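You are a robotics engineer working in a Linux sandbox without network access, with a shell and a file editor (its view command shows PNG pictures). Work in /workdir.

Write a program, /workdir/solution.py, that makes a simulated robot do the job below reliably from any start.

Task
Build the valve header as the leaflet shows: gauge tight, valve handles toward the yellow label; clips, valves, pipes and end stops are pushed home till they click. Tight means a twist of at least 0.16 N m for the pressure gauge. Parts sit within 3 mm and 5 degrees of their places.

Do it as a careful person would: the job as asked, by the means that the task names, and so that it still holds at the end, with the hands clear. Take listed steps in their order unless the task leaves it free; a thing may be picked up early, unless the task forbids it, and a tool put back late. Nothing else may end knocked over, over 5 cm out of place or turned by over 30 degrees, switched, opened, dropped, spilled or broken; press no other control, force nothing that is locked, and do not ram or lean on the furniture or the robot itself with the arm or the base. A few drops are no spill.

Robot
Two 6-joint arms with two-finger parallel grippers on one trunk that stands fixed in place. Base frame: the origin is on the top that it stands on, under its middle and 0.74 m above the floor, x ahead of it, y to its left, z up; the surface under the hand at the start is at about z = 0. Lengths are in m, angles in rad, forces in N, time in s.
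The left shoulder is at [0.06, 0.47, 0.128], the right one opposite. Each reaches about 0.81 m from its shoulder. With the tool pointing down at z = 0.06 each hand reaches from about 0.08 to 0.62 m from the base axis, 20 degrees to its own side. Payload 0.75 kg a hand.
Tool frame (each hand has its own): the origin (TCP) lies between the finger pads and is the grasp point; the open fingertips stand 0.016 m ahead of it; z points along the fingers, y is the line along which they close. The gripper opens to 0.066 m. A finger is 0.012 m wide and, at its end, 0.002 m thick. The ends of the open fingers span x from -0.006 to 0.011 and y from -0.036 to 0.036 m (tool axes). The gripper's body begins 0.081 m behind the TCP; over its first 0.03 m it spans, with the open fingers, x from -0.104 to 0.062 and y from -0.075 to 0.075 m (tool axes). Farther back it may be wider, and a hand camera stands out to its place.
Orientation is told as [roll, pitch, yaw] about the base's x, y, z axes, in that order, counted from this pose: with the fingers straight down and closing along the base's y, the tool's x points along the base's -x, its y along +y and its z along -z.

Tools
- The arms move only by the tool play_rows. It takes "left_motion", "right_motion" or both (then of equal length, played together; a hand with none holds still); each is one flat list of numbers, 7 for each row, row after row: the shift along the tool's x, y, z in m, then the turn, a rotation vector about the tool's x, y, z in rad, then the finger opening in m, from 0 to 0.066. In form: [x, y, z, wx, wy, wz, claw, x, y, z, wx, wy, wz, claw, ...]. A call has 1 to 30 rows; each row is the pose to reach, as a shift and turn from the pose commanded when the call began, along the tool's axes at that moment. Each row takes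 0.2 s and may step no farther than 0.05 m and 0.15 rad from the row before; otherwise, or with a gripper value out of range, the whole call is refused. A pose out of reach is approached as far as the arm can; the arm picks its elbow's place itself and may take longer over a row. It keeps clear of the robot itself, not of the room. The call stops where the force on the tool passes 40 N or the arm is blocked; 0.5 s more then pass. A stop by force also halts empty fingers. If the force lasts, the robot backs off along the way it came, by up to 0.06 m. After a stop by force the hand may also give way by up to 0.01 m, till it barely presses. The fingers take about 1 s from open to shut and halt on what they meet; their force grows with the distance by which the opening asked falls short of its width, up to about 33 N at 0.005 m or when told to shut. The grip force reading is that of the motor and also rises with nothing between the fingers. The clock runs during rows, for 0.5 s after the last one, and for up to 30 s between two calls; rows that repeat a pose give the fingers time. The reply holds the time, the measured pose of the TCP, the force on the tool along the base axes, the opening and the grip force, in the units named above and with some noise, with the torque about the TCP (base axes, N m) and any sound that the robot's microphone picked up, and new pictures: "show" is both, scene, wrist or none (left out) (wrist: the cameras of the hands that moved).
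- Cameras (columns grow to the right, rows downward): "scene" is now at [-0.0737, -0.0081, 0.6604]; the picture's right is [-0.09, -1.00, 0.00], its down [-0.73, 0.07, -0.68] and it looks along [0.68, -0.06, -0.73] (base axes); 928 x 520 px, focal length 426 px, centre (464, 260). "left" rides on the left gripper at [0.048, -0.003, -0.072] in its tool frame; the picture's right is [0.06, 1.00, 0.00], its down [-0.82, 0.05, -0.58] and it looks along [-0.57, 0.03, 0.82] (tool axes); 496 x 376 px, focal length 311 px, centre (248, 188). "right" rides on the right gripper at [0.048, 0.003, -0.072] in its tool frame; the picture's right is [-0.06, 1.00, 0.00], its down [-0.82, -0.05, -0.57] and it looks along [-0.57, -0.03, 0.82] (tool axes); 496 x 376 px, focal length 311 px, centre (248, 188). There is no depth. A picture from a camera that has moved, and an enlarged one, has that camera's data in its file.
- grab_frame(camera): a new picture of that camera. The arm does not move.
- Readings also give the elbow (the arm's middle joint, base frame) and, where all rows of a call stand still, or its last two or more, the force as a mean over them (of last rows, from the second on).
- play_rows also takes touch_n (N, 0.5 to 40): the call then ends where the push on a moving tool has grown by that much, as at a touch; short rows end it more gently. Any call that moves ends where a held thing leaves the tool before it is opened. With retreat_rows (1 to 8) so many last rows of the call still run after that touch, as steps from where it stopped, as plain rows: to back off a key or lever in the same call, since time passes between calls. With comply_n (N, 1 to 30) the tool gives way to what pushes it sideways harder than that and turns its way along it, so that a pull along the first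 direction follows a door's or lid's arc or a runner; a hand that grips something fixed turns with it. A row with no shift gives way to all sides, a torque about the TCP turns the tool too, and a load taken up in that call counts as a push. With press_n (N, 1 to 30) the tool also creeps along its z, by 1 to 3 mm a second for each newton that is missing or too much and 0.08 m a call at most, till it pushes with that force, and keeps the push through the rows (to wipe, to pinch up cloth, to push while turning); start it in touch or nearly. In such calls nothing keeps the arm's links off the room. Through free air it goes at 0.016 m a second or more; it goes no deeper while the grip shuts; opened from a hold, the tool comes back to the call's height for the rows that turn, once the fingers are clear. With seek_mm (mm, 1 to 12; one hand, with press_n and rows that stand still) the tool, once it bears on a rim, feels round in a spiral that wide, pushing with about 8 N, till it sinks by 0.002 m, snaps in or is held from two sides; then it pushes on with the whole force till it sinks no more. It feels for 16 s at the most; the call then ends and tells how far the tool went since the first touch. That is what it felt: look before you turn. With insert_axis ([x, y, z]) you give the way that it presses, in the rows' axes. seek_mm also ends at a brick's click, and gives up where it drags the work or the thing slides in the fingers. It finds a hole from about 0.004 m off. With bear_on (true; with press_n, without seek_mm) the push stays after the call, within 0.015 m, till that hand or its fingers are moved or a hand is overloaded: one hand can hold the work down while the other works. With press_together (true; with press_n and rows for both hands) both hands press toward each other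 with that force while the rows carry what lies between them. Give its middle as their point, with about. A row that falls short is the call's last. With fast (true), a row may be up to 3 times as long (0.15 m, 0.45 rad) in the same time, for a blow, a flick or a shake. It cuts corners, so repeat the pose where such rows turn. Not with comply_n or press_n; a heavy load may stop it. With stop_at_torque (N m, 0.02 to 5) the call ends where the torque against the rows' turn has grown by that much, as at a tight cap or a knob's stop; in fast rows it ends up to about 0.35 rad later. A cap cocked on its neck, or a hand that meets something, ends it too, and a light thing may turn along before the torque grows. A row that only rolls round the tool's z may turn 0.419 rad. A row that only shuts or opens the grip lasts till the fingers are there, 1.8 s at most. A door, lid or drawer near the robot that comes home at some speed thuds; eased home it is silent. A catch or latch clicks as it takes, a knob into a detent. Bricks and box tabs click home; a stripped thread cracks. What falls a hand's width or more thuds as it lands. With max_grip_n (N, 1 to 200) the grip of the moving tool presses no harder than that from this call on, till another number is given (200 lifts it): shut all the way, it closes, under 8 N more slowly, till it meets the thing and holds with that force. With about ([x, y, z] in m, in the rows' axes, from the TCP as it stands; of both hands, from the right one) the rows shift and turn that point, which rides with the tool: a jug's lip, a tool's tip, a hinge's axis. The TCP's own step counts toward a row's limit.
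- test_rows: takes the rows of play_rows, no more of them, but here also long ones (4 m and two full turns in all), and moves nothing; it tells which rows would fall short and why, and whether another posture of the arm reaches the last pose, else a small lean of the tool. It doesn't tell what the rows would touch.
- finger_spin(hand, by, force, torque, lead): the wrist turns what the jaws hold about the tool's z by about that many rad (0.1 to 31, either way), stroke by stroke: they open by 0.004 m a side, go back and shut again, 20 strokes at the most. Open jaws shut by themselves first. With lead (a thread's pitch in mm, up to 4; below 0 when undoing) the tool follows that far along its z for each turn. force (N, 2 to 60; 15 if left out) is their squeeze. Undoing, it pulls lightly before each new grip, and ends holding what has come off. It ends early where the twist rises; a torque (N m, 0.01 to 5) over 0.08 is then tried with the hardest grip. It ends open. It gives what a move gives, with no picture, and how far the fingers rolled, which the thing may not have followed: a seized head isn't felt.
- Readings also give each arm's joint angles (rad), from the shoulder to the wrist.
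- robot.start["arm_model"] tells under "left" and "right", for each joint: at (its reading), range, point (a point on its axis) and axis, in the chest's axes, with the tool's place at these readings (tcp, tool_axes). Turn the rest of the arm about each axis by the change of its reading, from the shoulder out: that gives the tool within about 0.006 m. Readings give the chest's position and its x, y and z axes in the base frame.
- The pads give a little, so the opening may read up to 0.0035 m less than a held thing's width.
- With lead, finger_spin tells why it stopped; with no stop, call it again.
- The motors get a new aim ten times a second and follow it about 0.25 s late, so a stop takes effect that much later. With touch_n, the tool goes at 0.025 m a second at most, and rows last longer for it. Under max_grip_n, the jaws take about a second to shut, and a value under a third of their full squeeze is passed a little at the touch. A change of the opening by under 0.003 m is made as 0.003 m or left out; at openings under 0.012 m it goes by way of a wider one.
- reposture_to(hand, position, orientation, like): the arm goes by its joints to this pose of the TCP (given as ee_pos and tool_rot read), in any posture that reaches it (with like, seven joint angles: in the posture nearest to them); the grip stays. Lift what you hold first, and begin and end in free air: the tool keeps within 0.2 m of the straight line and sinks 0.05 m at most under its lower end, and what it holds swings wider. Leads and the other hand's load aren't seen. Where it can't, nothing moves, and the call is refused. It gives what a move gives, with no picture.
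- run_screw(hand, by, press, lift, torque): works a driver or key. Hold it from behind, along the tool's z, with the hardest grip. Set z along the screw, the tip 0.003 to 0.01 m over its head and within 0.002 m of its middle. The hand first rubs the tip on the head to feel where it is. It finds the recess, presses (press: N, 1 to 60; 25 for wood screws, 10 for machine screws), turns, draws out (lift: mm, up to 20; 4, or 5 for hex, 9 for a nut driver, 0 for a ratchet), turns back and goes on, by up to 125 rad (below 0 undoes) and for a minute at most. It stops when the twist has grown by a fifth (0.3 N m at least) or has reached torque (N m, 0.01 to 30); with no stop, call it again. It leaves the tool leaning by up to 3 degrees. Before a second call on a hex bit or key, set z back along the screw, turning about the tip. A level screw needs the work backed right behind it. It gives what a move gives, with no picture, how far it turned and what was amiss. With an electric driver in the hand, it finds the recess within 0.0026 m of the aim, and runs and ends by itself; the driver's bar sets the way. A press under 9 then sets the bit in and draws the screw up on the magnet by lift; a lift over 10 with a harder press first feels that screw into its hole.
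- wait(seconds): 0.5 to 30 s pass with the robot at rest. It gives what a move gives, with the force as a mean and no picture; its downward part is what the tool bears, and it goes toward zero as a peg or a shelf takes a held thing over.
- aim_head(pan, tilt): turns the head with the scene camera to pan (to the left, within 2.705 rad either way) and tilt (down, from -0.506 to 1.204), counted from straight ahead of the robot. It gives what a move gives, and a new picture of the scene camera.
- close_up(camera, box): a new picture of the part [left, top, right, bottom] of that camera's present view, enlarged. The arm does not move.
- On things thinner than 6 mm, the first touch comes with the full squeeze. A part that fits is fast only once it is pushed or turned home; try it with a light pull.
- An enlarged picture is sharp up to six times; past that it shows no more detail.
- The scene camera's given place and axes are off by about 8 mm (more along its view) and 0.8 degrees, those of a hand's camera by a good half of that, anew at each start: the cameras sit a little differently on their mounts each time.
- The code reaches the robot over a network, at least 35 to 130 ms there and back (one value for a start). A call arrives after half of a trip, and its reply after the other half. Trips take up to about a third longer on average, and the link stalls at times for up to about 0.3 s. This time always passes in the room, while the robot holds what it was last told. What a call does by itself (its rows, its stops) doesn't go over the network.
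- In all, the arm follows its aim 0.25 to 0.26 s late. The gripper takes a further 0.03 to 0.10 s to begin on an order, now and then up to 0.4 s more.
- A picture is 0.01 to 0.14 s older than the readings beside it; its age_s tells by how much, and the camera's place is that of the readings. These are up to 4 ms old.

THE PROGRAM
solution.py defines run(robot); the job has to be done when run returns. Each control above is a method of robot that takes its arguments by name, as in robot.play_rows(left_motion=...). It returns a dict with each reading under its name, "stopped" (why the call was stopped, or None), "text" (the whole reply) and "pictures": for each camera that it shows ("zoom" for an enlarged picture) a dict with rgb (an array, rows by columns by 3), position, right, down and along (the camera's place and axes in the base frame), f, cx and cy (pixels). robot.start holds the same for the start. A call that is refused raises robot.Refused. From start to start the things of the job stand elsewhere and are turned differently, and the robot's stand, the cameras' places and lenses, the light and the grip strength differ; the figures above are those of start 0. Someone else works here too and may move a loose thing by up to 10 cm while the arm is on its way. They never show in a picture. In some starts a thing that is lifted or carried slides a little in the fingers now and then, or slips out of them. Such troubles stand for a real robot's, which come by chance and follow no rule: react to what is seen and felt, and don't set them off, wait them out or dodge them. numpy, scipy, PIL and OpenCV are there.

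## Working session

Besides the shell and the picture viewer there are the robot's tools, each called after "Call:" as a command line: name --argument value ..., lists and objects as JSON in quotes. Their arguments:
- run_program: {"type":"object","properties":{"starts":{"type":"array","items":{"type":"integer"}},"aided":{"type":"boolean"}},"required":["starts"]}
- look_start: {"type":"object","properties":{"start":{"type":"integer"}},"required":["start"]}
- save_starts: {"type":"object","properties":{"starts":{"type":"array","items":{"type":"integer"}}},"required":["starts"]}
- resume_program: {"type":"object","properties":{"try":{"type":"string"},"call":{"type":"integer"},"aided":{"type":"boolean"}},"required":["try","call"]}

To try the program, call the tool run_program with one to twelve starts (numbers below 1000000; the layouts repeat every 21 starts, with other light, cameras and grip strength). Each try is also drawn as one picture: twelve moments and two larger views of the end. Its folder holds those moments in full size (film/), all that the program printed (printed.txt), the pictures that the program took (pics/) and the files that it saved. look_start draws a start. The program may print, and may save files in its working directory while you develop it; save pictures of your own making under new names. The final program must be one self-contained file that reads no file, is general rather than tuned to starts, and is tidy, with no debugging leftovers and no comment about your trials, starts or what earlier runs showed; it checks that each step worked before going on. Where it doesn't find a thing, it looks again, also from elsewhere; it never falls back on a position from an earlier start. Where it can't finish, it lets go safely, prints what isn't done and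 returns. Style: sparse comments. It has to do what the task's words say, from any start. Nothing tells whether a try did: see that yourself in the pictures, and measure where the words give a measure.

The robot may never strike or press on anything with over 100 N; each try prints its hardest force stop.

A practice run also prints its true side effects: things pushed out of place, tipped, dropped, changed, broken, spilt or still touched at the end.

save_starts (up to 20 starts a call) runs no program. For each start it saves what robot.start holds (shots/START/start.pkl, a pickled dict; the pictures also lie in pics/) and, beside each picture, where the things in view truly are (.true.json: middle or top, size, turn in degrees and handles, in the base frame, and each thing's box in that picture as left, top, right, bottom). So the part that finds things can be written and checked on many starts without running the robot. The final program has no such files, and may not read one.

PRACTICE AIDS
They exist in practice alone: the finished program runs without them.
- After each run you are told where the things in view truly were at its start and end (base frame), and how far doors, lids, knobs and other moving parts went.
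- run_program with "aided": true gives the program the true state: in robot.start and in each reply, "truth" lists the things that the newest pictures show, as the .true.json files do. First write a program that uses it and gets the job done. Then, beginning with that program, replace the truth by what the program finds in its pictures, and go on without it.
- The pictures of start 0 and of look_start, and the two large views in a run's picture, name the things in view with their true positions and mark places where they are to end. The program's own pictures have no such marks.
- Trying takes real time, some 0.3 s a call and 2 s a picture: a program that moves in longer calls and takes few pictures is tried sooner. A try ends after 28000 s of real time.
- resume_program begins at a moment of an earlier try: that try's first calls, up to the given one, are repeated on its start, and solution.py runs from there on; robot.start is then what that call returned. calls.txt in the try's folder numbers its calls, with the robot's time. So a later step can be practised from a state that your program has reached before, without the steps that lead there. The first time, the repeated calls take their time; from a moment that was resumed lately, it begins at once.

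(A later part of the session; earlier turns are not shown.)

```bash
cd /workdir && cat src/d_arm.py src/e_bench.py
```

```text
# ---------------------------------------------------------------- arm model

LEFT, RIGHT = -1, 1
BENT = 1.02
LOW = np.array([-3., -1.78, .26, -3., .22, -3.])
HIGH = np.array([3., 1.19, 3.1, 3., 2.1, 3.])
FLANGE = np.array([[0, 0, 1.], [0, 1, 0], [-1, 0, 0]])
DOWN = np.diag([-1., 1, -1])
UPPER, FORE, TOOL = np.array([60., 0, 300]), 300., 199.7
OPEN = 66.


def shoulder(side):
    return np.array([60., -470 * side, 128])


def stretch(side, p):
    return np.linalg.norm((p - shoulder(side))[..., :2], axis=-1)


def spin(axis, a):
    R = np.zeros(np.shape(a) + (3, 3))
    i, j = (axis + 1) % 3, (axis + 2) % 3
    R[..., axis, axis] = 1
    R[..., i, i] = R[..., j, j] = np.cos(a)
    R[..., j, i], R[..., i, j] = np.sin(a), -np.sin(a)
    return R


def links(side, q):
    """Tool pose, wrist and elbow for joint angles (one set or many)."""
    q = np.moveaxis(q, -1, 0)
    A = spin(2, side * q[0]) @ spin(1, q[1])
    B = A @ spin(1, q[2] - PI / 2)
    C = B @ spin(0, side * q[3]) @ spin(1, q[4]) @ spin(0, side * q[5])
    elbow = shoulder(side) + A @ UPPER
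    wrist = elbow + B[..., 0] * FORE
    T = np.zeros(C.shape[:-2] + (4, 4))
    T[..., :3, :3], T[..., :3, 3], T[..., 3, 3] = C @ FLANGE, wrist + C[..., 0] * TOOL, 1
    return T, wrist, elbow


def forward(side, q):
    return links(side, q)[0]


def inverse(side, T):
    """Joint angles for tool poses, and by how much the stretched arm falls short."""
    C = T[..., :3, :3] @ FLANGE.T
    w = T[..., :3, 3] - C[..., 0] * TOOL - shoulder(side)
    a, r = np.arctan2(w[..., 1], w[..., 0]), np.hypot(w[..., 0], w[..., 1])
    d, upper = np.hypot(r, w[..., 2]), norm(UPPER)
    up = np.arctan2(w[..., 2], r) + np.arccos(np.clip((upper ** 2 + d ** 2 - FORE ** 2) / (2 * upper * d), -1, 1))
    rise = np.arctan2(w[..., 2] - upper * np.sin(up), r - upper * np.cos(up))
    q1 = PI / 2 - up - np.arctan2(UPPER[0], UPPER[2])
    M = np.swapaxes(spin(2, a) @ spin(1, -rise), -1, -2) @ C
    q = np.stack([side * a, q1, PI / 2 - q1 - rise, side * np.arctan2(M[..., 1, 0], -M[..., 2, 0]),
                  np.arccos(np.clip(M[..., 0, 0], -1, 1)), side * np.arctan2(M[..., 0, 1], M[..., 0, 2])], -1)
    return q, np.maximum(d - upper - FORE, 0)


def jacobian(side, q):
    T = forward(side, q + 1e-5 * np.eye(7, 6, -1))
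    return np.array([np.r_[gap(T[0], t)] for t in T[1:]]).T * 1e5


def lens(side):
    """The hand camera's stated pose in the tool's axes."""
    return pose([48, 3 * side, -72], frame([-.5749, -.0343 * side, .8175], [-.0598 * side, .9982, 0]))


def finger_shape(opening, filled=True):
    s = []
    for a in (-1, 1):
        y = a * opening / 2
        s += [box((-1.9, 7.8), (y, y + 1.37 * a), (12, 15), BLACK),
              slab([-1.9, y, 15], [-21.2, y + 5.4 * a, -38.5], X, 6, (0, -1.2 * a), BLACK),
              slab([7.8, y + 1.37 * a, 15], [16.4, y + 21.2 * a, -28.5], -X, 6, (0, -1.2 * a), BLACK)]
        if filled:
            for b in (6, 14, 24, 36, 50, 66):
                span = (y + a * (.1 * b + 1), y + a * min(1 + .45 * b, 25))
                s.append(box((max(-1 - .36 * b, -25), 7 + .25 * b), span, (15 - b, 7 - 1.15 * b), BLACK))
    return Shape(s)


GRIPPER = Shape([box(20, 75, (-101, -81), BLACK), box((-40, 25), 22, (-135, -101), BLACK), box((44, 60), 8, (-88, -73), BLACK),
                 box((-115, -40), 21, (-130, -90), BLACK), box(25, 30, (-210, -135), BLACK)])


def hand_balls():
    """Balls that fill the hand: place in the tool's axes, share of the opening along y, radius."""
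    out = []
    for s, b in itertools.product((-1, 1), (1, 5, 10, 16, 23, 31, 41, 53, 67, 82)):
        inner, outer = .08 * b, min(1.6 + .45 * b, 26)
        r = (outer - inner) / 2
        for x in np.linspace(max(-2 - .36 * b, -27) + .8 * r, min(8 + .25 * b, 27) - .8 * r, 3):
            out.append((x, s * (inner + r), 15.5 - b, s / 2, r))
    out += [(x, y, -91, 0, 15) for x in (-11, 11) for y in np.linspace(-66, 66, 7)]
    out += [(x, 0, z, 0, r) for x, z, r in ((52, -79, 13), (36, -88, 11), (5, -116, 28), (-25, -116, 28), (-60, -112, 24),
                                            (-93, -108, 30), (0, -148, 34), (0, -175, 36), (0, -200, 44))]
    return np.array(out)


HAND = hand_balls()
RADII = np.r_[HAND[:, 4], [46, 40, 36, 36, 36, 40, 52], [42] * 4]
WARY = np.r_[np.clip((15 - HAND[:, 2]) / 16, 0, 8), [10] * 11]


def hand_points(T, opening):
    P = HAND[:, :3] + np.multiply.outer(opening, np.outer(HAND[:, 3], Y))
    return P @ np.swapaxes(T[..., :3, :3], -1, -2) + T[..., None, :3, 3]


def arm_points(side, q, opening):
    T, wrist, elbow = links(side, q)
    fore = [wrist + (elbow - wrist) * s for s in np.linspace(1 / 7, 1, 7)]
    upper = [elbow + (shoulder(side) - elbow) * s for s in (.2, .4, .6, .8)]
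    return np.concatenate([hand_points(T, opening), np.stack(fore + upper, -2)], -2)


# ---------------------------------------------------------------- the bench

TABLE = np.array([[200., -600], [720, 600]])
FOUND = .42


class Bench:
    """Where everything is, as last seen."""

    def __init__(self):
        self.board = self.mount = None
        self.clutter = []
        self.parts = make_parts()

    def __getitem__(self, name):
        return next(p for p in self.parts if p.name == name)

    def base(self):
        return None if self.board is None else BOARD.at(self.board) + MOUNT.at(self.mount)

    def shape(self, *without):
        placed = [p.shape.at(p.T) for p in self.parts if p.T is not None and p not in without]
        return join([self.base()] + self.clutter + placed)

    def ground(self, p):
        if self.board is None:
            return BOARD_TOP
        x, y, _ = apply(inv(self.board), p)
        if abs(x) < 55 and abs(y) < 170:
            return BOARD_TOP + 16
        return BOARD_TOP * (BOARD_X[0] < x < BOARD_X[1] and abs(y) < BOARD_Y)

    def straddles(self, part, T):
        """Whether a part at T hangs so far over an edge that it may have tipped."""
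        c = part.centre(T)
        return len({self.ground(c + .6 * (p - c)) for p in apply(T, part.skin[::7])}) > 1

    def settled(self, part, T, ray):
        """The pose T, slid along the line of sight till the part lies on what is under it."""
        under = self.base().only(self.base().kind == BOX).near(part.centre(T), part.radius + 40)
        step = ray / abs(ray[2])
        P = apply(T, part.skin)
        for s in np.arange(P[:, 2].min() + 1, -30, -.5):
            if under.distance(P + s * step).min(initial=9) > -1.3:
                break
        return shifted(T, (s - 1) * step)


class Search:
    """Looks for a part in one view, by the colours that the known things leave unexplained."""

    def __init__(self, view, bench, part, hidden=None, near=None):
        self.view, self.bench, self.part, self.near = view, bench, part, near
        self.known = join([bench.shape(part), hidden])
        self.cell = max(1.4, part.radius / 22)
        far = view.depth(view.on_level(view.size / 2, 20)) if near is None else max(view.depth(near), 60)
        self.scale = max(1., self.cell * view.f / far)
        size = tuple(np.round(view.size / self.scale).astype(int))
        cells = (np.dstack(np.meshgrid(*map(np.arange, size))) + .5) * self.scale
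        P = view.on_level(cells, 25)[..., :2]
        table = (view.rays(cells)[..., 2] < 0) & (P > TABLE[0] - 60).all(-1) & (P < TABLE[1] + 80).all(-1) | (near is not None)
        self.maps = {s: cv2.resize(view.stuff[s], size, interpolation=cv2.INTER_AREA) * table for s in part.stuffs}
        self.free = np.ones(size[::-1], np.float32)
        if self.known is not None:
            k = self.known
            top = k.hulls()[..., 2].max(1)
            flat = (k.stuff == WOOD) | ((top < BOARD_TOP + 18) & (k.half.max(1) > 60) & (k.half.max(1) < 200))
            self.free -= view.paint(k.only(~flat), self.scale)
            for s in self.maps:
                same = (k.stuff == s) | ((s == GREY) & (k.stuff == BLACK))
                self.maps[s] *= self.free * (1 - cv2.dilate(view.paint(k.only(same), self.scale), np.ones((3, 3))))
        self.any = np.max(list(self.maps.values()), 0)

    def seeds(self):
        view, near, blur = self.view, self.near, self.part.radius / self.cell / 2.5
        heat = np.prod([cv2.GaussianBlur(m, (0, 0), blur) for m in self.maps.values()], 0) ** (1 / len(self.maps))
        if len(self.maps) == 1:
            heat = heat - cv2.GaussianBlur(self.any, (0, 0), 2.5 * blur)
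        rows, columns = np.nonzero((heat == cv2.dilate(heat, np.ones((int(3 * blur) | 1,) * 2))) & (heat > .02))
        out = []
        for i in np.argsort(-heat[rows, columns]):
            uv = (np.array([columns[i], rows[i]]) + .5) * self.scale - .5
            p = view.on_level(uv, 25)
            if view.rays(uv)[2] < 0 and (p[:2] > TABLE[0]).all() and (p[:2] < TABLE[1] + 15).all():
                if near is None or norm((p - near)[:2]) < self.part.radius + 15:
                    out.append(uv)
        return out[:4]

    def match(self, T, reach):
        """How well the colours agree with the part at T, at the best shift within reach cells."""
        view, shape = self.view, self.part.shape.at(T)
        uv = (view.project(shape.hulls().reshape(-1, 3)) + .5) / self.scale - .5
        lo = np.maximum(np.floor(uv.min(0)) - 3, -reach).astype(int)
        hi = np.minimum(np.ceil(uv.max(0)) + 4, np.array(self.free.shape[::-1]) + reach).astype(int)
        if (hi - lo).min() < 4:
            return -1., np.zeros(2)
        grid = np.dstack(np.meshgrid(np.arange(lo[0], hi[0]), np.arange(lo[1], hi[1])))
        first, far = shape.cast(view.eye, view.eye + view.rays((grid.reshape(-1, 2) + .5) * self.scale - .5))
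        label = np.where(np.isfinite(far), shape.stuff[first], -1).reshape(grid.shape[:2])
        inside = (label >= 0) & (label < WOOD)
        rim = (cv2.dilate((label >= 0).astype(np.uint8), np.ones((7, 7))) > 0) & (label < 0)

        def total(image, template):
            window = cv2.warpAffine(image, np.c_[np.eye(2), reach - lo], tuple(hi - lo + 2 * reach), flags=cv2.INTER_NEAREST)
            return cv2.matchTemplate(window, template.astype(np.float32), cv2.TM_CCORR)

        score = sum(total(m, label == s) for s, m in self.maps.items()) - .25 * total(self.free, inside)
        shown = inside.sum() if reach else .3 * inside.sum() + .7 * total(self.free, inside)
        score = score / (shown + 1) - .6 * total(self.any, rim) / (rim.sum() + 1)
        _, best, _, at = cv2.minMaxLoc(score.astype(np.float32))
        return best, (np.array(at) - reach) * self.scale

    def placed(self, rest, uv):
        height = self.part.centre(rest)[2]
        level = self.bench.ground(self.view.on_level(uv, BOARD_TOP + height))
        return shifted(rest, self.view.on_level(uv, level + height) - height * Z)

    def polish(self, T, shift=2., spin=7.):
        """The part's pose near T, and how sure that is."""
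        part, view = self.part, self.view
        tilt = 10 if self.bench.straddles(part, T) and part.radius < 100 else 1.5
        S = leeway([shift, shift, .3], [tilt, tilt, spin])
        fit = Fit([view], part.shape, T, S, self.known, part.middle, tries=200)
        return fit.score + .6 * self.match(fit.T, 0)[0] - .002 * fit.x @ fit.x, fit.T

    def find(self, keep=2):
        step = 7.5 if self.part.radius > 100 else 15
        guesses = []
        for uv in self.seeds():
            for rest in self.part.lying(step):
                score, shift = self.match(self.placed(rest, uv), 16)
                guesses.append((score, self.placed(rest, uv + shift)))
        guesses.sort(key=lambda g: -g[0])
        chosen = []
        for score, T in guesses:
            alike = [C for C in chosen if norm(C[2, :3] - T[2, :3]) < .1]
            if score > max(.08, .55 * guesses[0][0]) and len(alike) < keep and all(unlike(self.part, T, C) > 1 for C in chosen):
                chosen.append(T)
        return max((self.polish(T, self.cell * 1.5, step / 2) for T in chosen), key=lambda f: f[0], default=(0., None))


def unlike(part, A, B):
    """How far two poses of a part differ; 1 is 10 mm or 35 degrees."""
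    turned = np.arccos(np.clip((np.einsum('ij,nij->n', A[:3, :3], (B @ part.twins)[:, :3, :3]).max() - 1) / 2, -1, 1))
    return max(norm(part.centre(A) - part.centre(B)) / 10, turned / (35 * DEG))
```

```bash
cd /workdir && cat src/f_hand.py src/h_eyes.py
```

```text
# ---------------------------------------------------------------- one arm

SAG = np.array([0, 45, 23, 90, 60, 0]) * 1e-3
PLAY = np.array([5, 7, 7, 2.5, 2.6, 8]) * 1e-3
RUB = np.array([0, .26, .25, 0, 0, 0])
STIFFNESS = np.array([150, 195, 215, 50, 70, 15]) * 1e3
HEAVY = 3.
WRIST_DRAG, TIGHT = .16, .42
MIDDLE = np.array([425., 0, 14])


class Trouble(Exception):
    """A step went wrong and has to be looked at anew."""


class Blocked(Trouble):
    """No grip on a part leads to its place."""


def park_pose(side):
    return pose([350, -540 * side, 270], DOWN)


class Hand:
    """One arm. Joint angles are as read, poses are true ones, by what the hand camera has shown."""

    def __init__(self, robot, side):
        self.robot, self.side = robot, side
        self.name = 'left' if side == LEFT else 'right'
        self.take(robot.start)
        self.aim, self.opening = self.read, OPEN
        self.lens, self.gain = lens(side), 1.
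        self.trim = np.zeros((2, 6))
        self.held, self.grip, self.span, self.firm, self.load = None, None, 0., False, 0.
        self.heard, self.astray, self.loaded_reach = '', False, 655.
        # joint offsets, the bench's shift and turn, and what is left at the tool
        self.error = np.zeros(16)
        self.doubt = np.diag(np.r_[[2 * DEG] * 6, 8, 8, 5, .5 * DEG, [1] * 3, [.35 * DEG] * 3] ** 2)
        self.seen_at = self.q

    def take(self, reply):
        get = lambda key: np.array(reply[f'{self.name}_{key}'], float)
        self.read = pose(get('ee_pos') * 1e3, Rotation.from_euler('xyz', get('tool_rot')).as_matrix() @ DOWN)
        self.q = inverse(self.side, self.read)[0]
        self.width, self.force, self.torque = float(get('width')) * 1e3, get('force'), get('torque')
        self.reply = reply

    def frames(self, error):
        return shifted(turn(error[9] * Z, MIDDLE), error[6:9]), pose(error[10:13], rot(error[13:]))

    def pose(self, q=None, error=None):
        error = self.error if error is None else error
        world, tool = self.frames(error)
        return world @ forward(self.side, (self.q if q is None else q) + error[:6]) @ tool

    def solve(self, T):
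        """Joint angles for tool poses, and the room that is left to the limits (below 0 is out of reach)."""
        world, tool = self.frames(self.error)
        q, short = inverse(self.side, inv(world) @ T @ inv(tool))
        q = q - self.error[:6]
        q[..., 3::2] = (q[..., 3::2] + PI) % (2 * PI) - PI
        return q, np.minimum(q - LOW, HIGH - q).min(-1) - short / 100

    def points(self, q, opening):
        return apply(self.frames(self.error)[0], arm_points(self.side, q + self.error[:6], opening))

    def shape(self, T=None):
        T = self.pose() if T is None else T
        _, wrist, elbow = links(self.side, self.q + self.error[:6])
        arm = [rod(32, -20, norm(b - a), BLACK, a, unit(b - a)) for a, b in ((wrist, elbow), (elbow, shoulder(self.side)))]
        return (finger_shape(self.width) + GRIPPER).at(T) + Shape(arm)

    def slope(self, q):
        T = self.pose(q)
        return np.array([np.r_[gap(T, self.pose(q, self.error + e))] for e in 1e-5 * np.eye(16)]).T * 1e5

    def leeway(self):
        """How far the tool may be from where it is thought to be, after the way since the last look."""
        fade = np.exp(-norm(self.q - self.seen_at) / 1.5)
        self.seen_at = self.q
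        self.error[10:] *= fade
        keep = np.r_[np.ones(10), np.full(6, fade)]
        self.doubt = self.doubt * np.outer(keep, keep) + np.diag((1 - keep ** 2) * np.r_[np.zeros(10), [1] * 3, [.35 * DEG] * 3] ** 2)
        H = self.slope(self.q)
        return np.linalg.cholesky(H @ self.doubt @ H.T + np.diag([.5] * 3 + [.2 * DEG] * 3) ** 2)

    def correct(self, T, cov):
        for _ in range(2):
            H = self.slope(self.q)
            K = self.doubt @ H.T @ np.linalg.inv(H @ self.doubt @ H.T + cov)
            if _ == 0:
                before = self.error
            self.error = before + K @ (np.r_[gap(self.pose(), T)] + H @ (self.error - before))
        self.doubt = self.doubt - K @ H @ self.doubt

    def command(self, q, way, force):
        """What to ask of the soft joints so that they come to q, going this way and exerting this force."""
        T = forward(self.side, q[:, None] + 1e-4 * np.eye(7, 6, -1))
        tip, body = T[..., :3, 3], T[..., 2, 3] - 100 * T[..., 2, 2]
        lever = (body[:, :1] - body[:, 1:]) * 10
        torque = np.einsum('nji,ni->nj', (tip[:, 1:] - tip[:, :1]) * 1e4, np.broadcast_to(force + self.load * Z, (len(q), 3)))
        trim = self.trim.mean(0) + way * (self.trim[1] - self.trim[0]) / 2
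        twist = torque / STIFFNESS - SAG * lever
        return q + twist + way * (PLAY + RUB * np.abs(twist)) + trim

    def send(self, aims, opening=None, **options):
        """Plays commanded poses; tells why the robot stopped, if it did."""
        self.opening = self.opening if opening is None else float(np.clip(opening, 0, OPEN))
        rows, last = [], self.aim
        for T in aims:
            v, w = gap(last, T)
            n = int(max(norm(v) / 48, norm(w) / .145)) + 1
            rows += [blend(last, T, i / n) for i in range(1, n)] + [T]
            last = T
        for i in range(0, len(rows), 30):
            steps = [inv(self.aim) @ T for T in rows[i:i + 30]]
            motion = [float(v) for D in steps for v in (*D[:3, 3] / 1e3, *rotvec(D), self.opening / 1e3)]
            reply = self.robot.play_rows(**{self.name + '_motion': motion}, **options)
            self.take(reply)
            self.heard += str(reply.get('heard', ''))
            self.aim = rows[i:i + 30][-1]
            why = reply['stopped'] or next((key for key in reply if 'out of reach' in key), None)
            if why:
                if 'left the tool' in why:
                    self.lose()
                self.aim, self.astray = self.pushing(0), True
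                return why

    def follow(self, path, opening=None, learn=True, **options):
        """Goes along joint angles and leaves the joints at rest in the middle of their friction."""
        path = np.array(path)
        steps = np.diff(np.vstack([self.q, path]), axis=0)
        way = np.zeros_like(steps)
        for i, step in enumerate(steps):
            way[i] = np.where(np.abs(step) > 2e-4, np.sign(step), way[i - 1])
        moved = np.abs(path - self.q).max(0) > 4e-4
        way *= moved
        self.trim *= np.exp(-np.abs(steps).sum(0).max() / 2)
        rows = np.vstack([path, path[-1], path[-1]]), np.vstack([way, way[-1], 0 * way[-1]])
        why = self.send(forward(self.side, self.command(*rows, np.zeros(3))), opening, **options)
        if why:
            raise Trouble(why)
        if learn:
            miss = np.clip(path[-1] - self.q, -.012, .012) * moved
            self.trim += miss * np.where(way[-1] == np.array([[-1], [1]]), .6, .3)

    def straight(self, T, step):
        """Joint angles along the straight line to a pose, or None."""
        start = self.pose()
        v, w = gap(start, T)
        n = int(max(norm(v) / step, norm(w) * 250 / step)) + 1
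        q, room = self.solve(np.array([blend(start, T, i / n) for i in range(n + 1)]))
        if room.min() > min(room[0], 0) - .05 and np.abs(np.diff(q, axis=0)).max() < 1:
            return q[1:]

    def can_slide(self, T):
        return self.straight(T, 10) is not None

    def slide(self, T, step, **options):
        path = self.straight(T, step)
        if path is None:
            raise Trouble('out of reach')
        self.follow(path, **options)

    def reach(self, T, step, within=1.5):
        """Slides to a pose, and once more if the joints came to rest beside it."""
        for _ in range(2):
            self.slide(T, step)
            if norm((T - self.pose())[:3, 3]) < within:
                break

    def pushing(self, force):
        """The command with which the arm, where it stands, pushes straight down with a force."""
        lever = jacobian(self.side, self.q)[2]
        way = -np.sign(lever * force) * (np.abs(lever) > 30)
        return forward(self.side, self.command(self.q[None], way, -force * Z)[0])

    def bear(self, force):
        return self.send([self.pushing(force)] * 2)

    def stir(self, T, radius):
        """Rubs what it holds round in a circle about a pose."""
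        turns = np.arange(1, 25) * PI / 8
        circle = [shifted(T, radius * min(1, a / (PI / 2)) * heading(a)) for a in turns]
        self.follow(self.solve(np.array(circle))[0], learn=False)

    def twist(self, by):
        """Rolls the tool clockwise till it meets a firm twist; tells by how much the twist has grown."""
        felt = lambda: -self.torque @ self.read[:3, 2]
        self.send([self.aim @ turn(.1 * Z)])
        left = by - .1
        while left > .01:
            step = min(left, .03 if felt() > WRIST_DRAG + .1 else .6)
            self.send([self.aim @ turn(step * s * Z) for s in np.linspace(0, 1, int(step / .11) + 2)[1:]], stop_at_torque=.45)
            left -= step
            if felt() > WRIST_DRAG + TIGHT:
                break
        return felt() - WRIST_DRAG

    def raised(self, q, by):
        """Joint angles with the tool higher by so much, and nearer to the shoulder if need be."""
        T = self.pose(q)
        for inward in (0, .3, .7, 1.2):
            up, room = self.solve(shifted(T, by * (Z + inward * unit((shoulder(self.side) - T[:3, 3]) * [1, 1, 0]))))
            if room > 0 and np.abs(up - q).max() < 1.2 and up[2] > (BENT if self.load > HEAVY else min(q[2] - .05, .8)):
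                return up
        return q - np.array([0, by / 500, 0, 0, 0, 0])

    def rise(self, by):
        self.follow(np.linspace(self.q, self.raised(self.q, by), int(by / 5) + 2)[1:])

    def lift(self, height):
        T = shifted(self.pose(), height * Z)
        for _ in range(2):
            if self.can_slide(T):
                self.slide(T, 8)
            else:
                self.rise(T[2, 3] - self.pose()[2, 3])
            if self.pose()[2, 3] > T[2, 3] - 5:
                return True

    def jaws(self, opening, **options):
        why = self.send([self.aim] * 2, opening, **options)
        if why:
            raise Trouble(why)

    def parked(self):
        return norm((self.pose() - park_pose(self.side))[:3, 3]) < 60

    def lose(self):
        if self.held is not None:
            self.held.T = None
        self.held, self.load = None, 0.

    def rest_at(self, q):
        """Goes to joint angles that lie in free air, which also makes sure of the commanded pose."""
        self.trim[:] = 0
        q = self.command(q[None], 0, 0)[0]
        self.aim, self.astray = forward(self.side, q), False
        turns = Rotation.from_matrix(self.aim[:3, :3] @ DOWN).as_euler('xyz')
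        self.take(self.robot.reposture_to(hand=self.name, position=list(self.aim[:3, 3] / 1e3), orientation=list(turns),
                                          like=list(np.insert(q, 2, 0))))

    def view(self, around=None, radius=0):
        """A picture by the hand camera, enlarged on a ball if one is given."""
        if around is None:
            picture = self.robot.grab_frame(camera=self.name)['pictures'][self.name]
        else:
            picture = enlarge(self.robot, self.name, self.pose() @ self.lens, self.wide, around, radius, 3)
        view = View(picture, self.gain)
        self.q = inverse(self.side, view.told @ inv(lens(self.side)))[0]
        view.T = self.pose() @ self.lens
        return view


def enlarge(robot, camera, T, wide, around, radius, most):
    L = apply(inv(T), around)
    centre = wide.centre + wide.f * L[:2] / L[2]
    half = wide.size / 2 * np.clip(2 * radius * wide.f / L[2] / wide.size[1], 1 / most, 1)
    centre = np.clip(centre, half, wide.size - half)
    return robot.close_up(camera=camera, box=[int(round(v)) for v in np.r_[centre - half, centre + half]])['pictures']['zoom']


# ---------------------------------------------------------------- looking

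class Eyes:
    """Keeps the bench and the hands' true poses up to date from pictures."""

    def __init__(self, robot, bench, hands):
        self.robot, self.bench, self.hands = robot, bench, hands
        self.gain, self.fix = 1., np.eye(4)

    def arms(self):
        return join([hand.shape() for hand in self.hands])

    def scene(self, around, radius):
        view = View(enlarge(self.robot, 'scene', self.wide.T, self.wide, around, radius, 6), self.gain)
        view.T = self.fix @ view.told
        return view

    def tiles(self):
        return [self.scene(np.array([450., y, 20]), 165) for y in (230, -230)]

    def find_bench(self):
        """Finds the mount and what stands about, and by them how the scene camera sits."""
        bench, mount = self.bench, Part('mount', MOUNT, (0, 0, 16), (Z,))
        mount.stuffs = [WHITE]
        for pan, tilt in ((0, .85), (0, .8), (.08, .9), (-.08, .85)):
            picture = self.robot.aim_head(pan=pan, tilt=tilt)['pictures']['scene']
            self.wide, self.fix = View(picture), np.eye(4)
            self.gain = white_balance(self.scene(MIDDLE, 120).raw)
            self.wide, tiles = View(picture, self.gain), self.tiles()
            score, T = Search(self.wide, Bench(), mount).find()
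            if T is not None:
                T = pose([T[0, 3], T[1, 3], BOARD_TOP], frame(Z, T[:3, 0] * np.sign(T[0, 0])))
                fit = Fit([self.wide], BOARD + MOUNT, T, leeway(8, 1.5))
                fit = Fit(tiles, BOARD + MOUNT, fit.T, leeway(3, .3))
                if fit.score > .25:
                    break
        else:
            raise Trouble('the mount is not to be seen')
        bench.board = bench.mount = pose([*fit.T[:2, 3], BOARD_TOP], frame(Z, fit.T[:3, 0]))
        self.fix = bench.board @ inv(fit.T)
        for view in tiles + [self.wide]:
            view.T = self.fix @ view.told
        stands = [Fit([self.wide], LEAFLET, pose([x, y, 0]), leeway([12, 12, .5], [.1, .1, 3]), tries=200)
                  for x in (165, 195) for y in range(-120, 181, 25)]
        bench.clutter = [LEAFLET.at(max(stands, key=lambda f: f.score).T)]
        score, T = Search(self.wide, bench, Part('tray', TRAY, (0, 0, 13), (Z,))).find()
        if score > .25:
            bench.clutter.append(TRAY.at(T))
        self.survey(tiles)

    def spot(self, view, part, hidden, T=None, enough=.75):
        """Looks for a part in a view, first where it is thought to be."""
        search = Search(view, self.bench, part, hidden, None if T is None else part.centre(T))
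        found = (0., None) if T is None else search.polish(T, 3)
        if found[0] < enough:
            score, A = search.find()
            if score > found[0] + .12 * (T is not None and A is not None and unlike(part, A, T) > 1):
                return score, A
        return found

    def ends(self, view, part, T, hidden):
        """The pose T as the twin nearest to the known one; a valve's ends are told by its collars and handle."""
        twins = [np.eye(4), UPEND[part.kind]] if part.kind == 'valve' else part.twins
        if part.T is None:
            part.lead = 0.
        else:
            T = max(T @ np.array(twins), key=lambda A: np.trace(A[:3, :3].T @ part.T[:3, :3]))
        if part.kind != 'valve':
            return T
        others = self.bench.shape(part).near(part.centre(T), 90) + hidden
        S = leeway([1, 1, .3], [1.5, 1.5, 2])
        fits = [Fit([view], part.shape, T @ A, S, others, part.middle, tries=150) for A in twins]
        lead = part.lead + fits[0].score - fits[1].score
        part.lead = abs(lead)
        return fits[lead < 0].T

    def note(self, part, T, eye):
        part.T = T if part.kind == 'pipe' and T[2, 2] > .9 else self.bench.settled(part, T, part.centre(T) - eye)

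    def in_holder(self, part):
        return self.bench.board @ pose([HOLDER_X[part.colour], 235, 0])

    def survey(self, tiles=None):
        """Looks for all loose parts with the scene camera."""
        tiles, hidden = tiles or self.tiles(), self.arms()
        loose = [p for p in self.bench.parts if not p.home and all(hand.held is not p for hand in self.hands)]
        lost = []
        for part in loose:
            T = self.in_holder(part) if part.T is None and part.kind == 'pipe' else part.T
            if T is None:
                lost.append(part)
                continue
            view = min(tiles, key=lambda v: norm(v.project(part.centre(T)) - v.size / 2))
            score, T = Search(view, self.bench, part, hidden).polish(T)
            if score < FOUND:
                part.T = None
                lost.append(part)
            elif part.T is None:
                part.T = T
        for part in lost:
            found = sorted((self.spot(view, part, hidden) for view in tiles), key=lambda f: -f[0])
            for score, T in found:
                if score > .2 and self.inspect(part, T):
                    break

    def inspect(self, part, T):
        """A close look with the scene camera at where a part may be."""
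        view = self.scene(part.centre(T), part.radius + 25)
        search = Search(view, self.bench, part, self.arms(), part.centre(T))
        score, T = max(search.polish(T, 3), search.find(), key=lambda f: f[0])
        if score > FOUND:
            self.note(part, self.ends(view, part, T, self.arms()), view.eye)
        return score > FOUND

    def seated(self, part):
        """Whether the head sees a part sit where it was put; the header is taken as it lies in its saddles."""
        spot, arms = part.centre(), self.arms()
        view = self.scene(spot, part.radius + 30)
        around = self.bench.shape(part).near(spot, part.radius + 60)
        sight = Fit([view], around, np.eye(4), leeway(1.5, .1), arms + part.shape.at(part.T), spot, tries=250)
        view.T = inv(sight.T) @ view.T
        S = leeway([.4, 1.5, 2], [1, .5, .1]) if part.kind == 'header' else leeway([.5, .5, 3], [1, 1, 3])
        fit = Fit([view], part.shape, part.T, S, arms + around, part.middle, tries=300)
        if part.kind == 'header' and fit.score > .3:
            part.T = shifted(part.T, np.clip(fit.T[1, 3] - part.T[1, 3], -2.5, 2.5) * Y)
        return fit

    def carried(self, hand):
        shape = finger_shape(hand.width).at(hand.pose())
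        return shape + (hand.held and hand.held.shape.at(hand.pose() @ inv(hand.grip)))

    def locate(self, hand, view=None, without=None):
        """Corrects the hand's pose by what its camera shows of the bench."""
        view = view or hand.view()
        T, S = hand.pose(), hand.leeway()
        view.T = T @ hand.lens
        world = self.bench.shape(hand.held, without).near(T[:3, 3], 450)
        rough = np.abs(S[:3]).max() > 4
        fits = [Fit([view], world, np.eye(4), S, self.carried(hand), T[:3, 3], tries=1200 if rough else 400) for _ in range(1 + 2 * rough)]
        fit = max(fits, key=lambda f: f.score)
        if fit.score > .2 and fit.count > 40:
            hand.correct(inv(fit.T) @ T, 4 * fit.cov + np.diag([.3] * 3 + [.1 * DEG] * 3) ** 2)
            view.T = hand.pose() @ hand.lens
        return view

    def calibrate(self, hand, shots):
        """From pictures with joint angles and openings: how the camera sits on the hand, then the arm's errors."""
        hand.gain = white_balance(np.concatenate([picture['rgb'] for picture, _, _ in shots]))
        views = [View(picture, hand.gain) for picture, _, _ in shots]
        fingers = [finger_shape(width, False) for _, _, width in shots]
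        for view in views:
            view.T = lens(hand.side)
        shifts = [Fit([view], shape, np.eye(4), leeway(5, .2)).T[:3, 3] for view, shape in zip(views, fingers)]
        T, S = pose(np.median(shifts, 0)), leeway(1.5, .3)
        for view, shape in zip(views, fingers):
            fit = Fit([view], shape, T, S, search=False)
            T, S = fit.T, np.linalg.cholesky(2 * fit.cov)
        hand.lens, hand.wide = inv(T) @ lens(hand.side), views[0]
        now = hand.q, hand.width
        for view, (_, hand.q, hand.width) in zip(views, shots):
            self.locate(hand, view)
        hand.q, hand.width = now

    def refit_grip(self, hand, view, wide=1.):
        """Finds how the held part sits in the fingers."""
        part, T = hand.held, hand.pose()
        others = finger_shape(hand.width).at(T) + GRIPPER.at(T) + self.bench.shape(part).near(T[:3, 3], 120)
        fits = []
        for factor in (wide, 2, 3.5):
            S = leeway(np.array([2.5, .6, 2.5]) * factor, np.array([2.5, 7, 2.5]) * factor, T)
            fits.append(Fit([view], part.shape, T @ inv(hand.grip), S, others, apply(hand.grip, PAD)))
            if fits[-1].score > .3:
                break
        fit = max(fits, key=lambda f: f.score - .02 * fits.index(f))
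        if fit.score > .22:
            hand.grip = inv(fit.T) @ T
        return fit

    def check_grip(self, hand):
        part = hand.held
        return self.refit_grip(hand, hand.view(part.centre(hand.pose() @ inv(hand.grip)), part.radius + 8)).score

    def held_pose(self, hand, spot, reach):
        """The held part's pose against what lies within reach of a spot, seen from the hand, then from the head."""
        part = hand.held
        target = self.bench.shape(part).near(spot, reach + 30)
        target = target.only(target.stuff != WOOD)
        near = hand.view(spot + 6 * Z, max(reach, 45))
        tool = hand.pose()
        grip = self.refit_grip(hand, near, .5)
        T = tool @ inv(hand.grip)
        aim = Fit([near], target, np.eye(4), leeway(1.2, .3), self.carried(hand), spot, tries=250)
        cov = moved_cov(grip.cov, spot - grip.about) * 2 + np.diag([.3] * 3 + [.2 * DEG] * 3) ** 2
        if aim.score > .2:
            T, tool, cov = inv(aim.T) @ T, inv(aim.T) @ tool, cov + 2 * aim.cov
        else:
            cov = cov + aim.S @ aim.S.T
        far = self.scene(spot + 15 * Z, reach + 20)
        arms = hand.other.shape() + hand.shape(tool)
        sight = Fit([far], target, np.eye(4), leeway(1.5, .1), arms + part.shape.at(T), spot, tries=250)
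        if sight.score > .2:
            far.T = inv(sight.T) @ far.T
            fit = Fit([far], part.shape, T, np.linalg.cholesky(cov), arms + target, apply(inv(T), spot), tries=250)
            if fit.score > .2:
                T = fit.T
        return T, grip.score
```

```bash
cd /workdir && cat src/g_plan.py
```

```text
# ---------------------------------------------------------------- grips and plans

PAD, TIP = np.array([3., 0, 7]), np.array([3., 0, 15])
BACK, SPARE, SNUG = 55., 12., 7.
REGRIP = 6.


class Grips:
    """Tool poses in a part's axes, as kinds by twins, with their widths and costs; firm ones will do to fit it."""

    def __init__(self, part):
        rows = []
        for centre, across, width, cost, firm, *shallow in self.pinches(part):
            along = unit(np.cross(across, -Z if abs(across[2]) < .9 else X))
            base = np.c_[along, across, np.cross(along, across)]
            for pitch in np.arange(-180, 180, 7.5 if part.kind == 'valve' else 5.625 if part.round else 11.25):
                for flip in (0, PI)[:1 if part.round and abs(across[2]) < .9 else 2]:
                    R = base @ rot(pitch * DEG * Y) @ rot(flip * Z)
                    rows.append((pose(centre - R @ (PAD + sum(shallow) * Z), R), width, cost, firm))
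        T, self.width, self.cost, self.firm = (np.array(a) for a in zip(*rows))
        free = np.ones(len(T), bool)
        for back in (0, 8, 18, 32):
            P = hand_points(T @ pose(-back * Z), np.minimum(self.width + SPARE, OPEN))
            free &= (part.shape.distance(P.reshape(-1, 3)).min(0).reshape(len(T), -1) - HAND[:, 4] - WARY[:len(HAND)] / 2).min(1) > .3
        faces = np.array([(x, s, 15 - b, .1 * b + 1.3) for b in (-2, 2, 6, 12, 20, 30) for s in (-1, 1)
                          for x in np.linspace(-3.5 - .36 * b, 9.5 + .25 * b, 5)])
        P = np.tile(faces[:, :3], (len(T), 1, 1))
        P[..., 1] *= self.width[:, None] / 2 + faces[:, 3]
        P = P @ np.swapaxes(T[:, :3, :3], 1, 2) + T[:, None, :3, 3]
        free &= part.shape.distance(P.reshape(-1, 3)).min(0).reshape(len(T), -1).min(1) > 0
        self.width, self.cost, self.firm = self.width[free], self.cost[free], self.firm[free]
        self.T = part.twins @ T[free, None]

    @staticmethod
    def pinches(part):
        p = lambda *v: np.array(v, float)
        if part.kind == 'header':
            yield from ((p(0, y, 1), X, 25.4, 0, True) for y in (-5,))
            yield from ((p(0, -23, 27.5), heading(a * DEG), 15.8, 3, True) for a in range(0, 180, 15))
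        elif part.kind == 'clip':
            yield p(0, 0, 12), X, 45, 0, True
            yield p(0, 0, 15), Y, 20, 1.5, False
            yield from ((p(0, 0, 15), heading((90 + a) * DEG), 20 + .65 * abs(a), 2 + abs(a) / 10, False) for a in (-32, -16, 16, 32))
        elif part.kind == 'gauge':
            yield p(.8, 0, 45), Y, 50, 0, True
            yield p(.8, 0, 50), X, 22.5, 0, True
            yield from ((p(.8, 0, 45), rot(a * DEG * X) @ Y, 50, abs(a) / 30, True) for a in (-50, -25, 25, 50))
            yield from ((p(0, 0, 8), heading(a * DEG), 21.4, 4, False) for a in (60, 90, 120))
        elif part.kind == 'valve':
            yield from ((p(0, 0, 31) + 6.6 * heading(a * DEG), heading(a * DEG), 37.3, 0, True) for a in (-16.3, 0, 16.3))
            yield from ((p(0, 0, z), Y, 23, .5, True) for z in (24, 38))
            yield from ((p(0, 0, z), heading(a * DEG), 24, 2.5, z > 31) for z in (6, 55) for a in range(15, 180, 30))
            yield p(0, 0, 31), Z, 62, 4, False
        elif part.kind == 'pipe':
            yield from ((p(0, 0, z), Y, 16, cost, True) for z, cost in ((55, 0), (70, .3)))
        else:
            yield from ((p(0, 0, z), Y, 24, cost, True) for z, cost in ((12.5, 0), (8, .5)))
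            yield p(0, 0, 11), Z, 22, 2, False
            yield p(0, 0, 16), Y, 24, 3, False, 4


def clearance(obstacles, P, radii, reach=25.):
    """Least gap between balls (poses by balls by 3) and the obstacles or the table, for each pose."""
    least = np.minimum(P[..., 2] - radii, reach)
    lo, hi = obstacles.hulls().min(1), obstacles.hulls().max(1)
    flat, r = P.reshape(-1, 3), np.broadcast_to(radii, P.shape[:-1]).ravel()
    least = least.ravel()
    pad = (r + reach)[:, None]
    upper, lower = flat + pad, flat - pad
    for k in np.flatnonzero((lo < upper.max(0)).all(1) & (hi > lower.min(0)).all(1)):
        i = np.flatnonzero(upper[:, 1] > lo[k, 1])
        i = i[(lower[i] < hi[k]).all(1) & (upper[i] > lo[k]).all(1)]
        if len(i):
            least[i] = np.minimum(least[i], obstacles.only([k]).distance(flat[i])[0] - r[i])
    return least.reshape(P.shape[:-1]).min(-1)


def lift_of(part):
    return {'header': 36., 'pipe': 28., 'valve': 28.}.get(part.kind, 22.)


def free_spots(bench, part):
    """A level spot with room for a part in each zone of the table."""
    tall = bench.shape(part)
    tall = tall.only(tall.hulls()[..., 2].max(1) > BOARD_TOP + 3)
    spots = np.array([(x, y, 0.) for x in np.arange(300, 601, 20) for y in np.arange(-480, 481, 20)])
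    spots[:, 2] = [bench.ground(p) for p in spots]
    margin = min(part.radius, 40) + 22
    level = [all(bench.ground(p + margin * heading(a)) == p[2] for a in np.arange(8) * PI / 4) for p in spots]
    space = tall.distance(spots + 12 * Z).min(0)
    merit = np.where(level & (space > margin - 5) & (spots[:, 2] <= BOARD_TOP), np.minimum(space, 75), -np.inf)
    merit -= ramp(np.hypot(spots[:, 0] - 60, np.abs(spots[:, 1]) - 470), 480, 720) * 25
    if part.T is not None:
        merit -= np.linalg.norm(spots - part.centre(), axis=1) / 40
    zone = np.digitize(spots[:, 1], [-330, -170, -50, 50, 170, 330]) + 7 * ((spots[:, 0] < MIDDLE[0]) & (np.abs(spots[:, 1]) < 330))
    best = [np.where(zone == z, merit, -np.inf) for z in np.unique(zone)]
    return [spots[m.argmax()] for m in best if m.max() > -np.inf]


def free_drags(bench, part):
    """Shifts along rays, and whether a part can be slid so far over what it lies on."""
    near, skin = bench.shape(part), apply(part.T, part.skin[::2])
    near = near.only(near.hulls()[..., 2].max(1) > skin[:, 2].min() + 3).near(part.centre(), part.radius + 170)
    least = max(min(8, near.distance(skin).min(initial=9) - .5), 1)
    shifts = np.array([np.outer(range(0, 161, 8), heading(a)) for a in np.arange(0, 2 * PI, PI / 18)])
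    free = np.zeros(shifts.shape[:2], bool)
    for ray, ok in zip(shifts, free):
        for i, v in enumerate(ray):
            if i and (near.distance(skin + v).min(initial=9) < least or bench.ground(part.centre() + v) != bench.ground(part.centre())):
                break
            ok[i] = True
    return shifts, free


class Planner:
    """Finds the grips, and the places to put a part down between them, that bring it to a goal."""

    def __init__(self, bench, hands, part, goals, extra=(), avoid=()):
        self.bench, self.hands, self.part, self.avoid = bench, hands, part, avoid
        self.obstacles = bench.shape(part)
        self.grips = part.grips = getattr(part, 'grips', None) or Grips(part)
        self.goals, self.extra = goals, list(extra)
        self.finish = np.min([self.table(T, True) for T in goals], 0) + np.where(self.grips.firm, 0, np.inf)
        self.places = None

    def rate(self, hand, tools, widths, exact, level=0., first=False, look=False):
        """Cost of holding the part, and of coming and going, with each of these tool poses."""
        cost = np.full(len(tools), np.inf)
        i = np.flatnonzero(tools[:, 2, 2] < .3)
        poses = np.array([tools[i], tools[i] @ pose(-BACK * Z), pose(lift_of(self.part) * Z) @ tools[i]])
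        q, room = hand.solve(poses)
        room = np.where(np.abs(q - q[0]).max((0, 2)) < 1, room.min(0), -1)
        if self.part.weight > HEAVY:
            room = np.minimum(room - .15 * (not look), (hand.loaded_reach + 160 * first - stretch(hand.side, tools[i, :3, 3])) / 150)
            room = np.minimum(room, q[::2, :, 2].min(0) - BENT + .4 * first)
        keep = np.flatnonzero(room > 0)
        opening = np.minimum(widths[i[keep]] + SNUG, OPEN)
        gaps = (hand_points(poses[0, keep], opening)[..., 2] - (RADII + WARY)[:len(HAND)]).min(1, initial=99) - level
        keep, opening, gaps = keep[gaps > -1], opening[gaps > -1], gaps[gaps > -1]
        if exact and len(keep):
            path = np.array([q[0, keep] + s * (q[n, keep] - q[0, keep]) for n, s in ((1, 0), (1, .2), (1, .5), (1, 1), (2, 1))])
            gaps = clearance(self.obstacles, hand.points(path, opening), RADII + WARY, 6).min(0)
        i, room, lean = i[keep], room[keep], np.arccos(-tools[i[keep], 2, 2])
        tight = 2 * ramp(gaps, 3, 0) + 6 * ramp(gaps, 0, -2)
        cost[i] = np.where(gaps > -2, tight + 4 * ramp(room, .4, 0) ** 2 + .7 * lean ** 2, np.inf)
        cost[i] += 4 * ramp(q[0, keep, 2], .85, .35) ** 2
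        if look:
            cost += 4 * ramp(tools[:, 2, :3] @ hand.lens[:3, 2], -.65, -.1)
        else:
            cost[i] += 3 * ramp(q[0, keep, 2], 1.15, .7)
        return cost

    def costs(self, hand, T, exact, first=False, look=True):
        g = self.grips
        level = 0 if exact else apply(T, self.part.skin)[:, 2].min()
        return self.rate(hand, (T @ g.T).reshape(-1, 4, 4), np.repeat(g.width, g.T.shape[1]), exact, level, first, look).reshape(g.T.shape[:2])

    def table(self, T, exact, look=False):
        return np.array([self.costs(hand, T, exact, False, look).min(1) for hand in self.hands])

    def free_places(self):
        part, out = self.part, list(self.extra)
        tall = self.obstacles.only(self.obstacles.hulls()[..., 2].max(1) > BOARD_TOP + 3)
        for spot in free_spots(self.bench, part):
            for rest in part.lying(15 if part.kind in ('valve', 'header') else 30, True):
                T = shifted(rest, spot)
                stays = rest[2, 2] > .9 or part.kind != 'header'
                if stays and tall.distance(apply(T, part.skin[::3])).min() > 8 and not self.bench.straddles(part, T):
                    out.append(T)
        return out

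    def survey_places(self):
        if self.places is None:
            self.places = self.free_places()
            self.exact = np.zeros(len(self.places), bool)
            self.tables = np.array([self.table(T, False) for T in self.places]).reshape(-1, *self.finish.shape)
            upright = np.array([abs(T[2, 2]) > .9 for T in self.places], bool)
            self.toll = REGRIP + 3 * (self.part.round & ~upright) + 1.5 * (upright & (self.part.radius > 30))

    def onward(self):
        """The cost from each place on, and from each grip on."""
        held = self.finish + self.grips.cost
        lying = np.full(len(self.places), np.inf)
        for _ in range(3 * bool(self.places)):
            lying = (self.tables + held).min((1, 2)) + self.toll
            held = np.minimum(self.finish, (self.tables + lying[:, None, None]).min(0)) + self.grips.cost
        return lying, held

    def confirmed(self, place, lying, held):
        """Checks the places of the best plan from this place on for obstacles; true if all had been checked."""
        for _ in range(4):
            if not self.exact[place]:
                self.tables[place], self.exact[place] = self.table(self.places[place], True), True
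                return False
            h, c = np.unravel_index((self.tables[place] + held).argmin(), held.shape)
            via = self.tables[:, h, c] + lying
            if self.finish[h, c] <= via.min():
                break
            place = via.argmin()
        return True

    def drag(self, hand, tool, width):
        """The shift by which a heavy part is best slid toward the shoulder before it is lifted."""
        shifts, free = self.drags
        q, room = hand.solve(np.array([shifted(tool, v) for v in shifts[free]]))
        gaps = clearance(self.obstacles, hand.points(q, width), RADII + WARY, 1)
        ok = free.copy()
        ok[free] = (room > min(room[0], .1) - .02) & (gaps > gaps[0] - 1)
        v = shifts[np.logical_and.accumulate(ok, 1)]
        return v[(np.maximum(stretch(hand.side, tool[:3, 3] + v), hand.loaded_reach - 55) + .15 * np.linalg.norm(v, axis=1)).argmin()]

    def pick(self):
        """The hand, the tool's pose in the part's axes and the width for the next grip."""
        g, part = self.grips, self.part
        first = np.array([self.costs(hand, part.T, True, True) for hand in self.hands])
        if part.weight > HEAVY:
            self.drags = free_drags(self.bench, part)
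            for h, c, t in np.argwhere(np.isfinite(first)):
                hand, tool = self.hands[h], part.T @ g.T[c, t]
                over = stretch(hand.side, tool[:3, 3] + self.drag(hand, tool, g.width[c])) - hand.loaded_reach
                first[h, c, t] += 8 * ramp(over, -50, 0) if over < 0 else np.inf
        for side, T in self.avoid:
            D = np.linalg.norm((part.T @ g.T - T)[..., :3, :3], axis=(-1, -2))
            first[[hand.side for hand in self.hands].index(side)] += 2.5 * np.exp(-(D / .5) ** 2)
        held = self.finish + g.cost
        if (first.min(2) + held).min() > REGRIP + 1:
            self.survey_places()
            while self.places:
                lying, held = self.onward()
                h, c = np.unravel_index((first.min(2) + held).argmin(), held.shape)
                via = self.tables[:, h, c] + lying
                if self.finish[h, c] <= via.min() or self.confirmed(via.argmin(), lying, held):
                    break
        total = first + held[..., None]
        h, c, t = np.unravel_index(total.argmin(), total.shape)
        self.total = total.min()
        if not np.isfinite(self.total):
            raise Blocked(f'no grip brings the {part.name} to its place')
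        return self.hands[h], g.T[c, t], g.width[c], g.firm[c]

    def put(self, hand, firm):
        """Where to take the held part, as which twin, and whether that is a goal."""
        def best(T, exact):
            poses = T @ self.part.twins
            level = 0 if exact else apply(T, self.part.skin)[:, 2].min()
            cost = self.rate(hand, poses @ hand.grip, np.full(len(poses), hand.width), exact, level)
            cost += .1 * np.abs(hand.solve(poses @ hand.grip)[0] - hand.q).max(1)
            return cost.min(), T, self.part.twins[cost.argmin()]

        cost, *goal = min((best(T, True) for T in self.goals), key=lambda b: b[0])
        cost += 0 if firm else np.inf
        if cost > REGRIP + 2:
            self.survey_places()
            found = [best(T, False) for T in self.places]
            checked = set()
            while self.places:
                lying, held = self.onward()
                via = np.array([f[0] for f in found]) + np.minimum(lying, 80)
                i = int(via.argmin())
                if not via[i] < cost:
                    break
                if i not in checked:
                    found[i] = best(self.places[i], True)
                    checked.add(i)
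                elif self.confirmed(i, lying, held):
                    return *found[i][1:], False
        if not np.isfinite(cost):
            raise Trouble(f'no way on with the {self.part.name} as it is held')
        return *goal, True


def route(hand, goal, obstacles, opening):
    """Joint angles along a free way to the goal, arched as high as it needs to be."""
    def gaps(path):
        P, n = hand.points(path, opening), len(HAND)
        least = np.minimum(clearance(obstacles, P[:, :n], (RADII + WARY)[:n]), clearance(obstacles, P[:, n:], RADII[n:]))
        if hand.held is None:
            return least
        T = hand.pose(path) @ inv(hand.grip)
        P = hand.held.skin[::3] @ np.swapaxes(T[:, :3, :3], 1, 2) + T[:, None, :3, 3]
        return np.minimum(least, clearance(obstacles, P, 1.))

    def levelled(path):
        """Keeps a heavy part from tilting on the way."""
        T = hand.pose(path)
        ups = T[:, :3, :3] @ hand.grip[2, :3]
        want = ups[0] + np.outer(np.linspace(0, 1, len(path)), ups[-1] - ups[0])
        q, room = hand.solve(np.array([nudged(A, 0, swing(a, b)) for A, a, b in zip(T, ups, want)]))
        return q if room.min() > -.03 and np.abs(np.diff(q, axis=0)).max() < .5 else path

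    def spaced(corners, step):
        fine = np.concatenate([np.linspace(a, b, 30, endpoint=False) for a, b in zip(corners, corners[1:])] + [corners[-1:]])
        fine = levelled(fine) if heavy else fine
        P = hand.points(fine, opening)[:, [0, len(HAND) - 4, len(HAND) - 1]]
        way = np.r_[0, np.cumsum(np.linalg.norm(np.diff(P, axis=0), axis=-1).max(1) + 1e-6)]
        at = np.linspace(0, way[-1], int(way[-1] / step) + 2)
        return np.array([np.interp(at, way, joint) for joint in fine.T]).T, at

    def ways():
        yield [start, goal]
        heights = [hand.pose(q)[2, 3] for q in (start, goal)]
        for top in np.arange(min(heights) + 25, 380, 25):
            a, b = (hand.raised(q, max(top - z, 15)) for q, z in zip((start, goal), heights))
            yield [start, a, b, goal]
            yield [start, a, (a + b) / 2 - [0, .25, 0, 0, 0, 0], b, goal]
        for n in range(200):
            if best[1] > -3 - n / 25:
                return
            a, b = (hand.raised(q, RNG.uniform(20, 200)) for q in (start, goal))
            via = [a + s * (b - a) + RNG.normal(size=6) * [.2, .2, .2, .3, .3, .5] - [0, .2, 0, 0, 0, 0]
                   for s in ((.5,), (.15, .85))[n % 2]]
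            yield [start, a, *np.clip(via, LOW + [0, 0, .77, 0, 0, 0], HIGH), b, goal]

    start, heavy = hand.q, hand.load > HEAVY
    ends = np.minimum(gaps(np.array([start, goal])).min(), 6) - 3
    best = -np.inf, -np.inf, None
    for corners in ways():
        path, at = spaced(corners, 12)
        margin = (gaps(path) - np.minimum(ends + np.minimum(at, at[-1] - at) / 5, 16)).min()
        best = max(best, (min(margin, 0) - at[-1] / 100, margin, corners), key=lambda b: b[0])
        if margin > 0:
            break
    path, _ = spaced(best[2], 8)
    if best[1] < -8 and gaps(path).min() < 0:
        raise Trouble('no free way')
    at, i = [], 0
    while i < len(path) - 1:
        i += int(np.clip(1 + min(i, len(path) - 1 - i) / 2.5, 1, 2 if heavy else 5 if hand.held is None else 4))
        at.append(min(i, len(path) - 1))
    return path[at]
```

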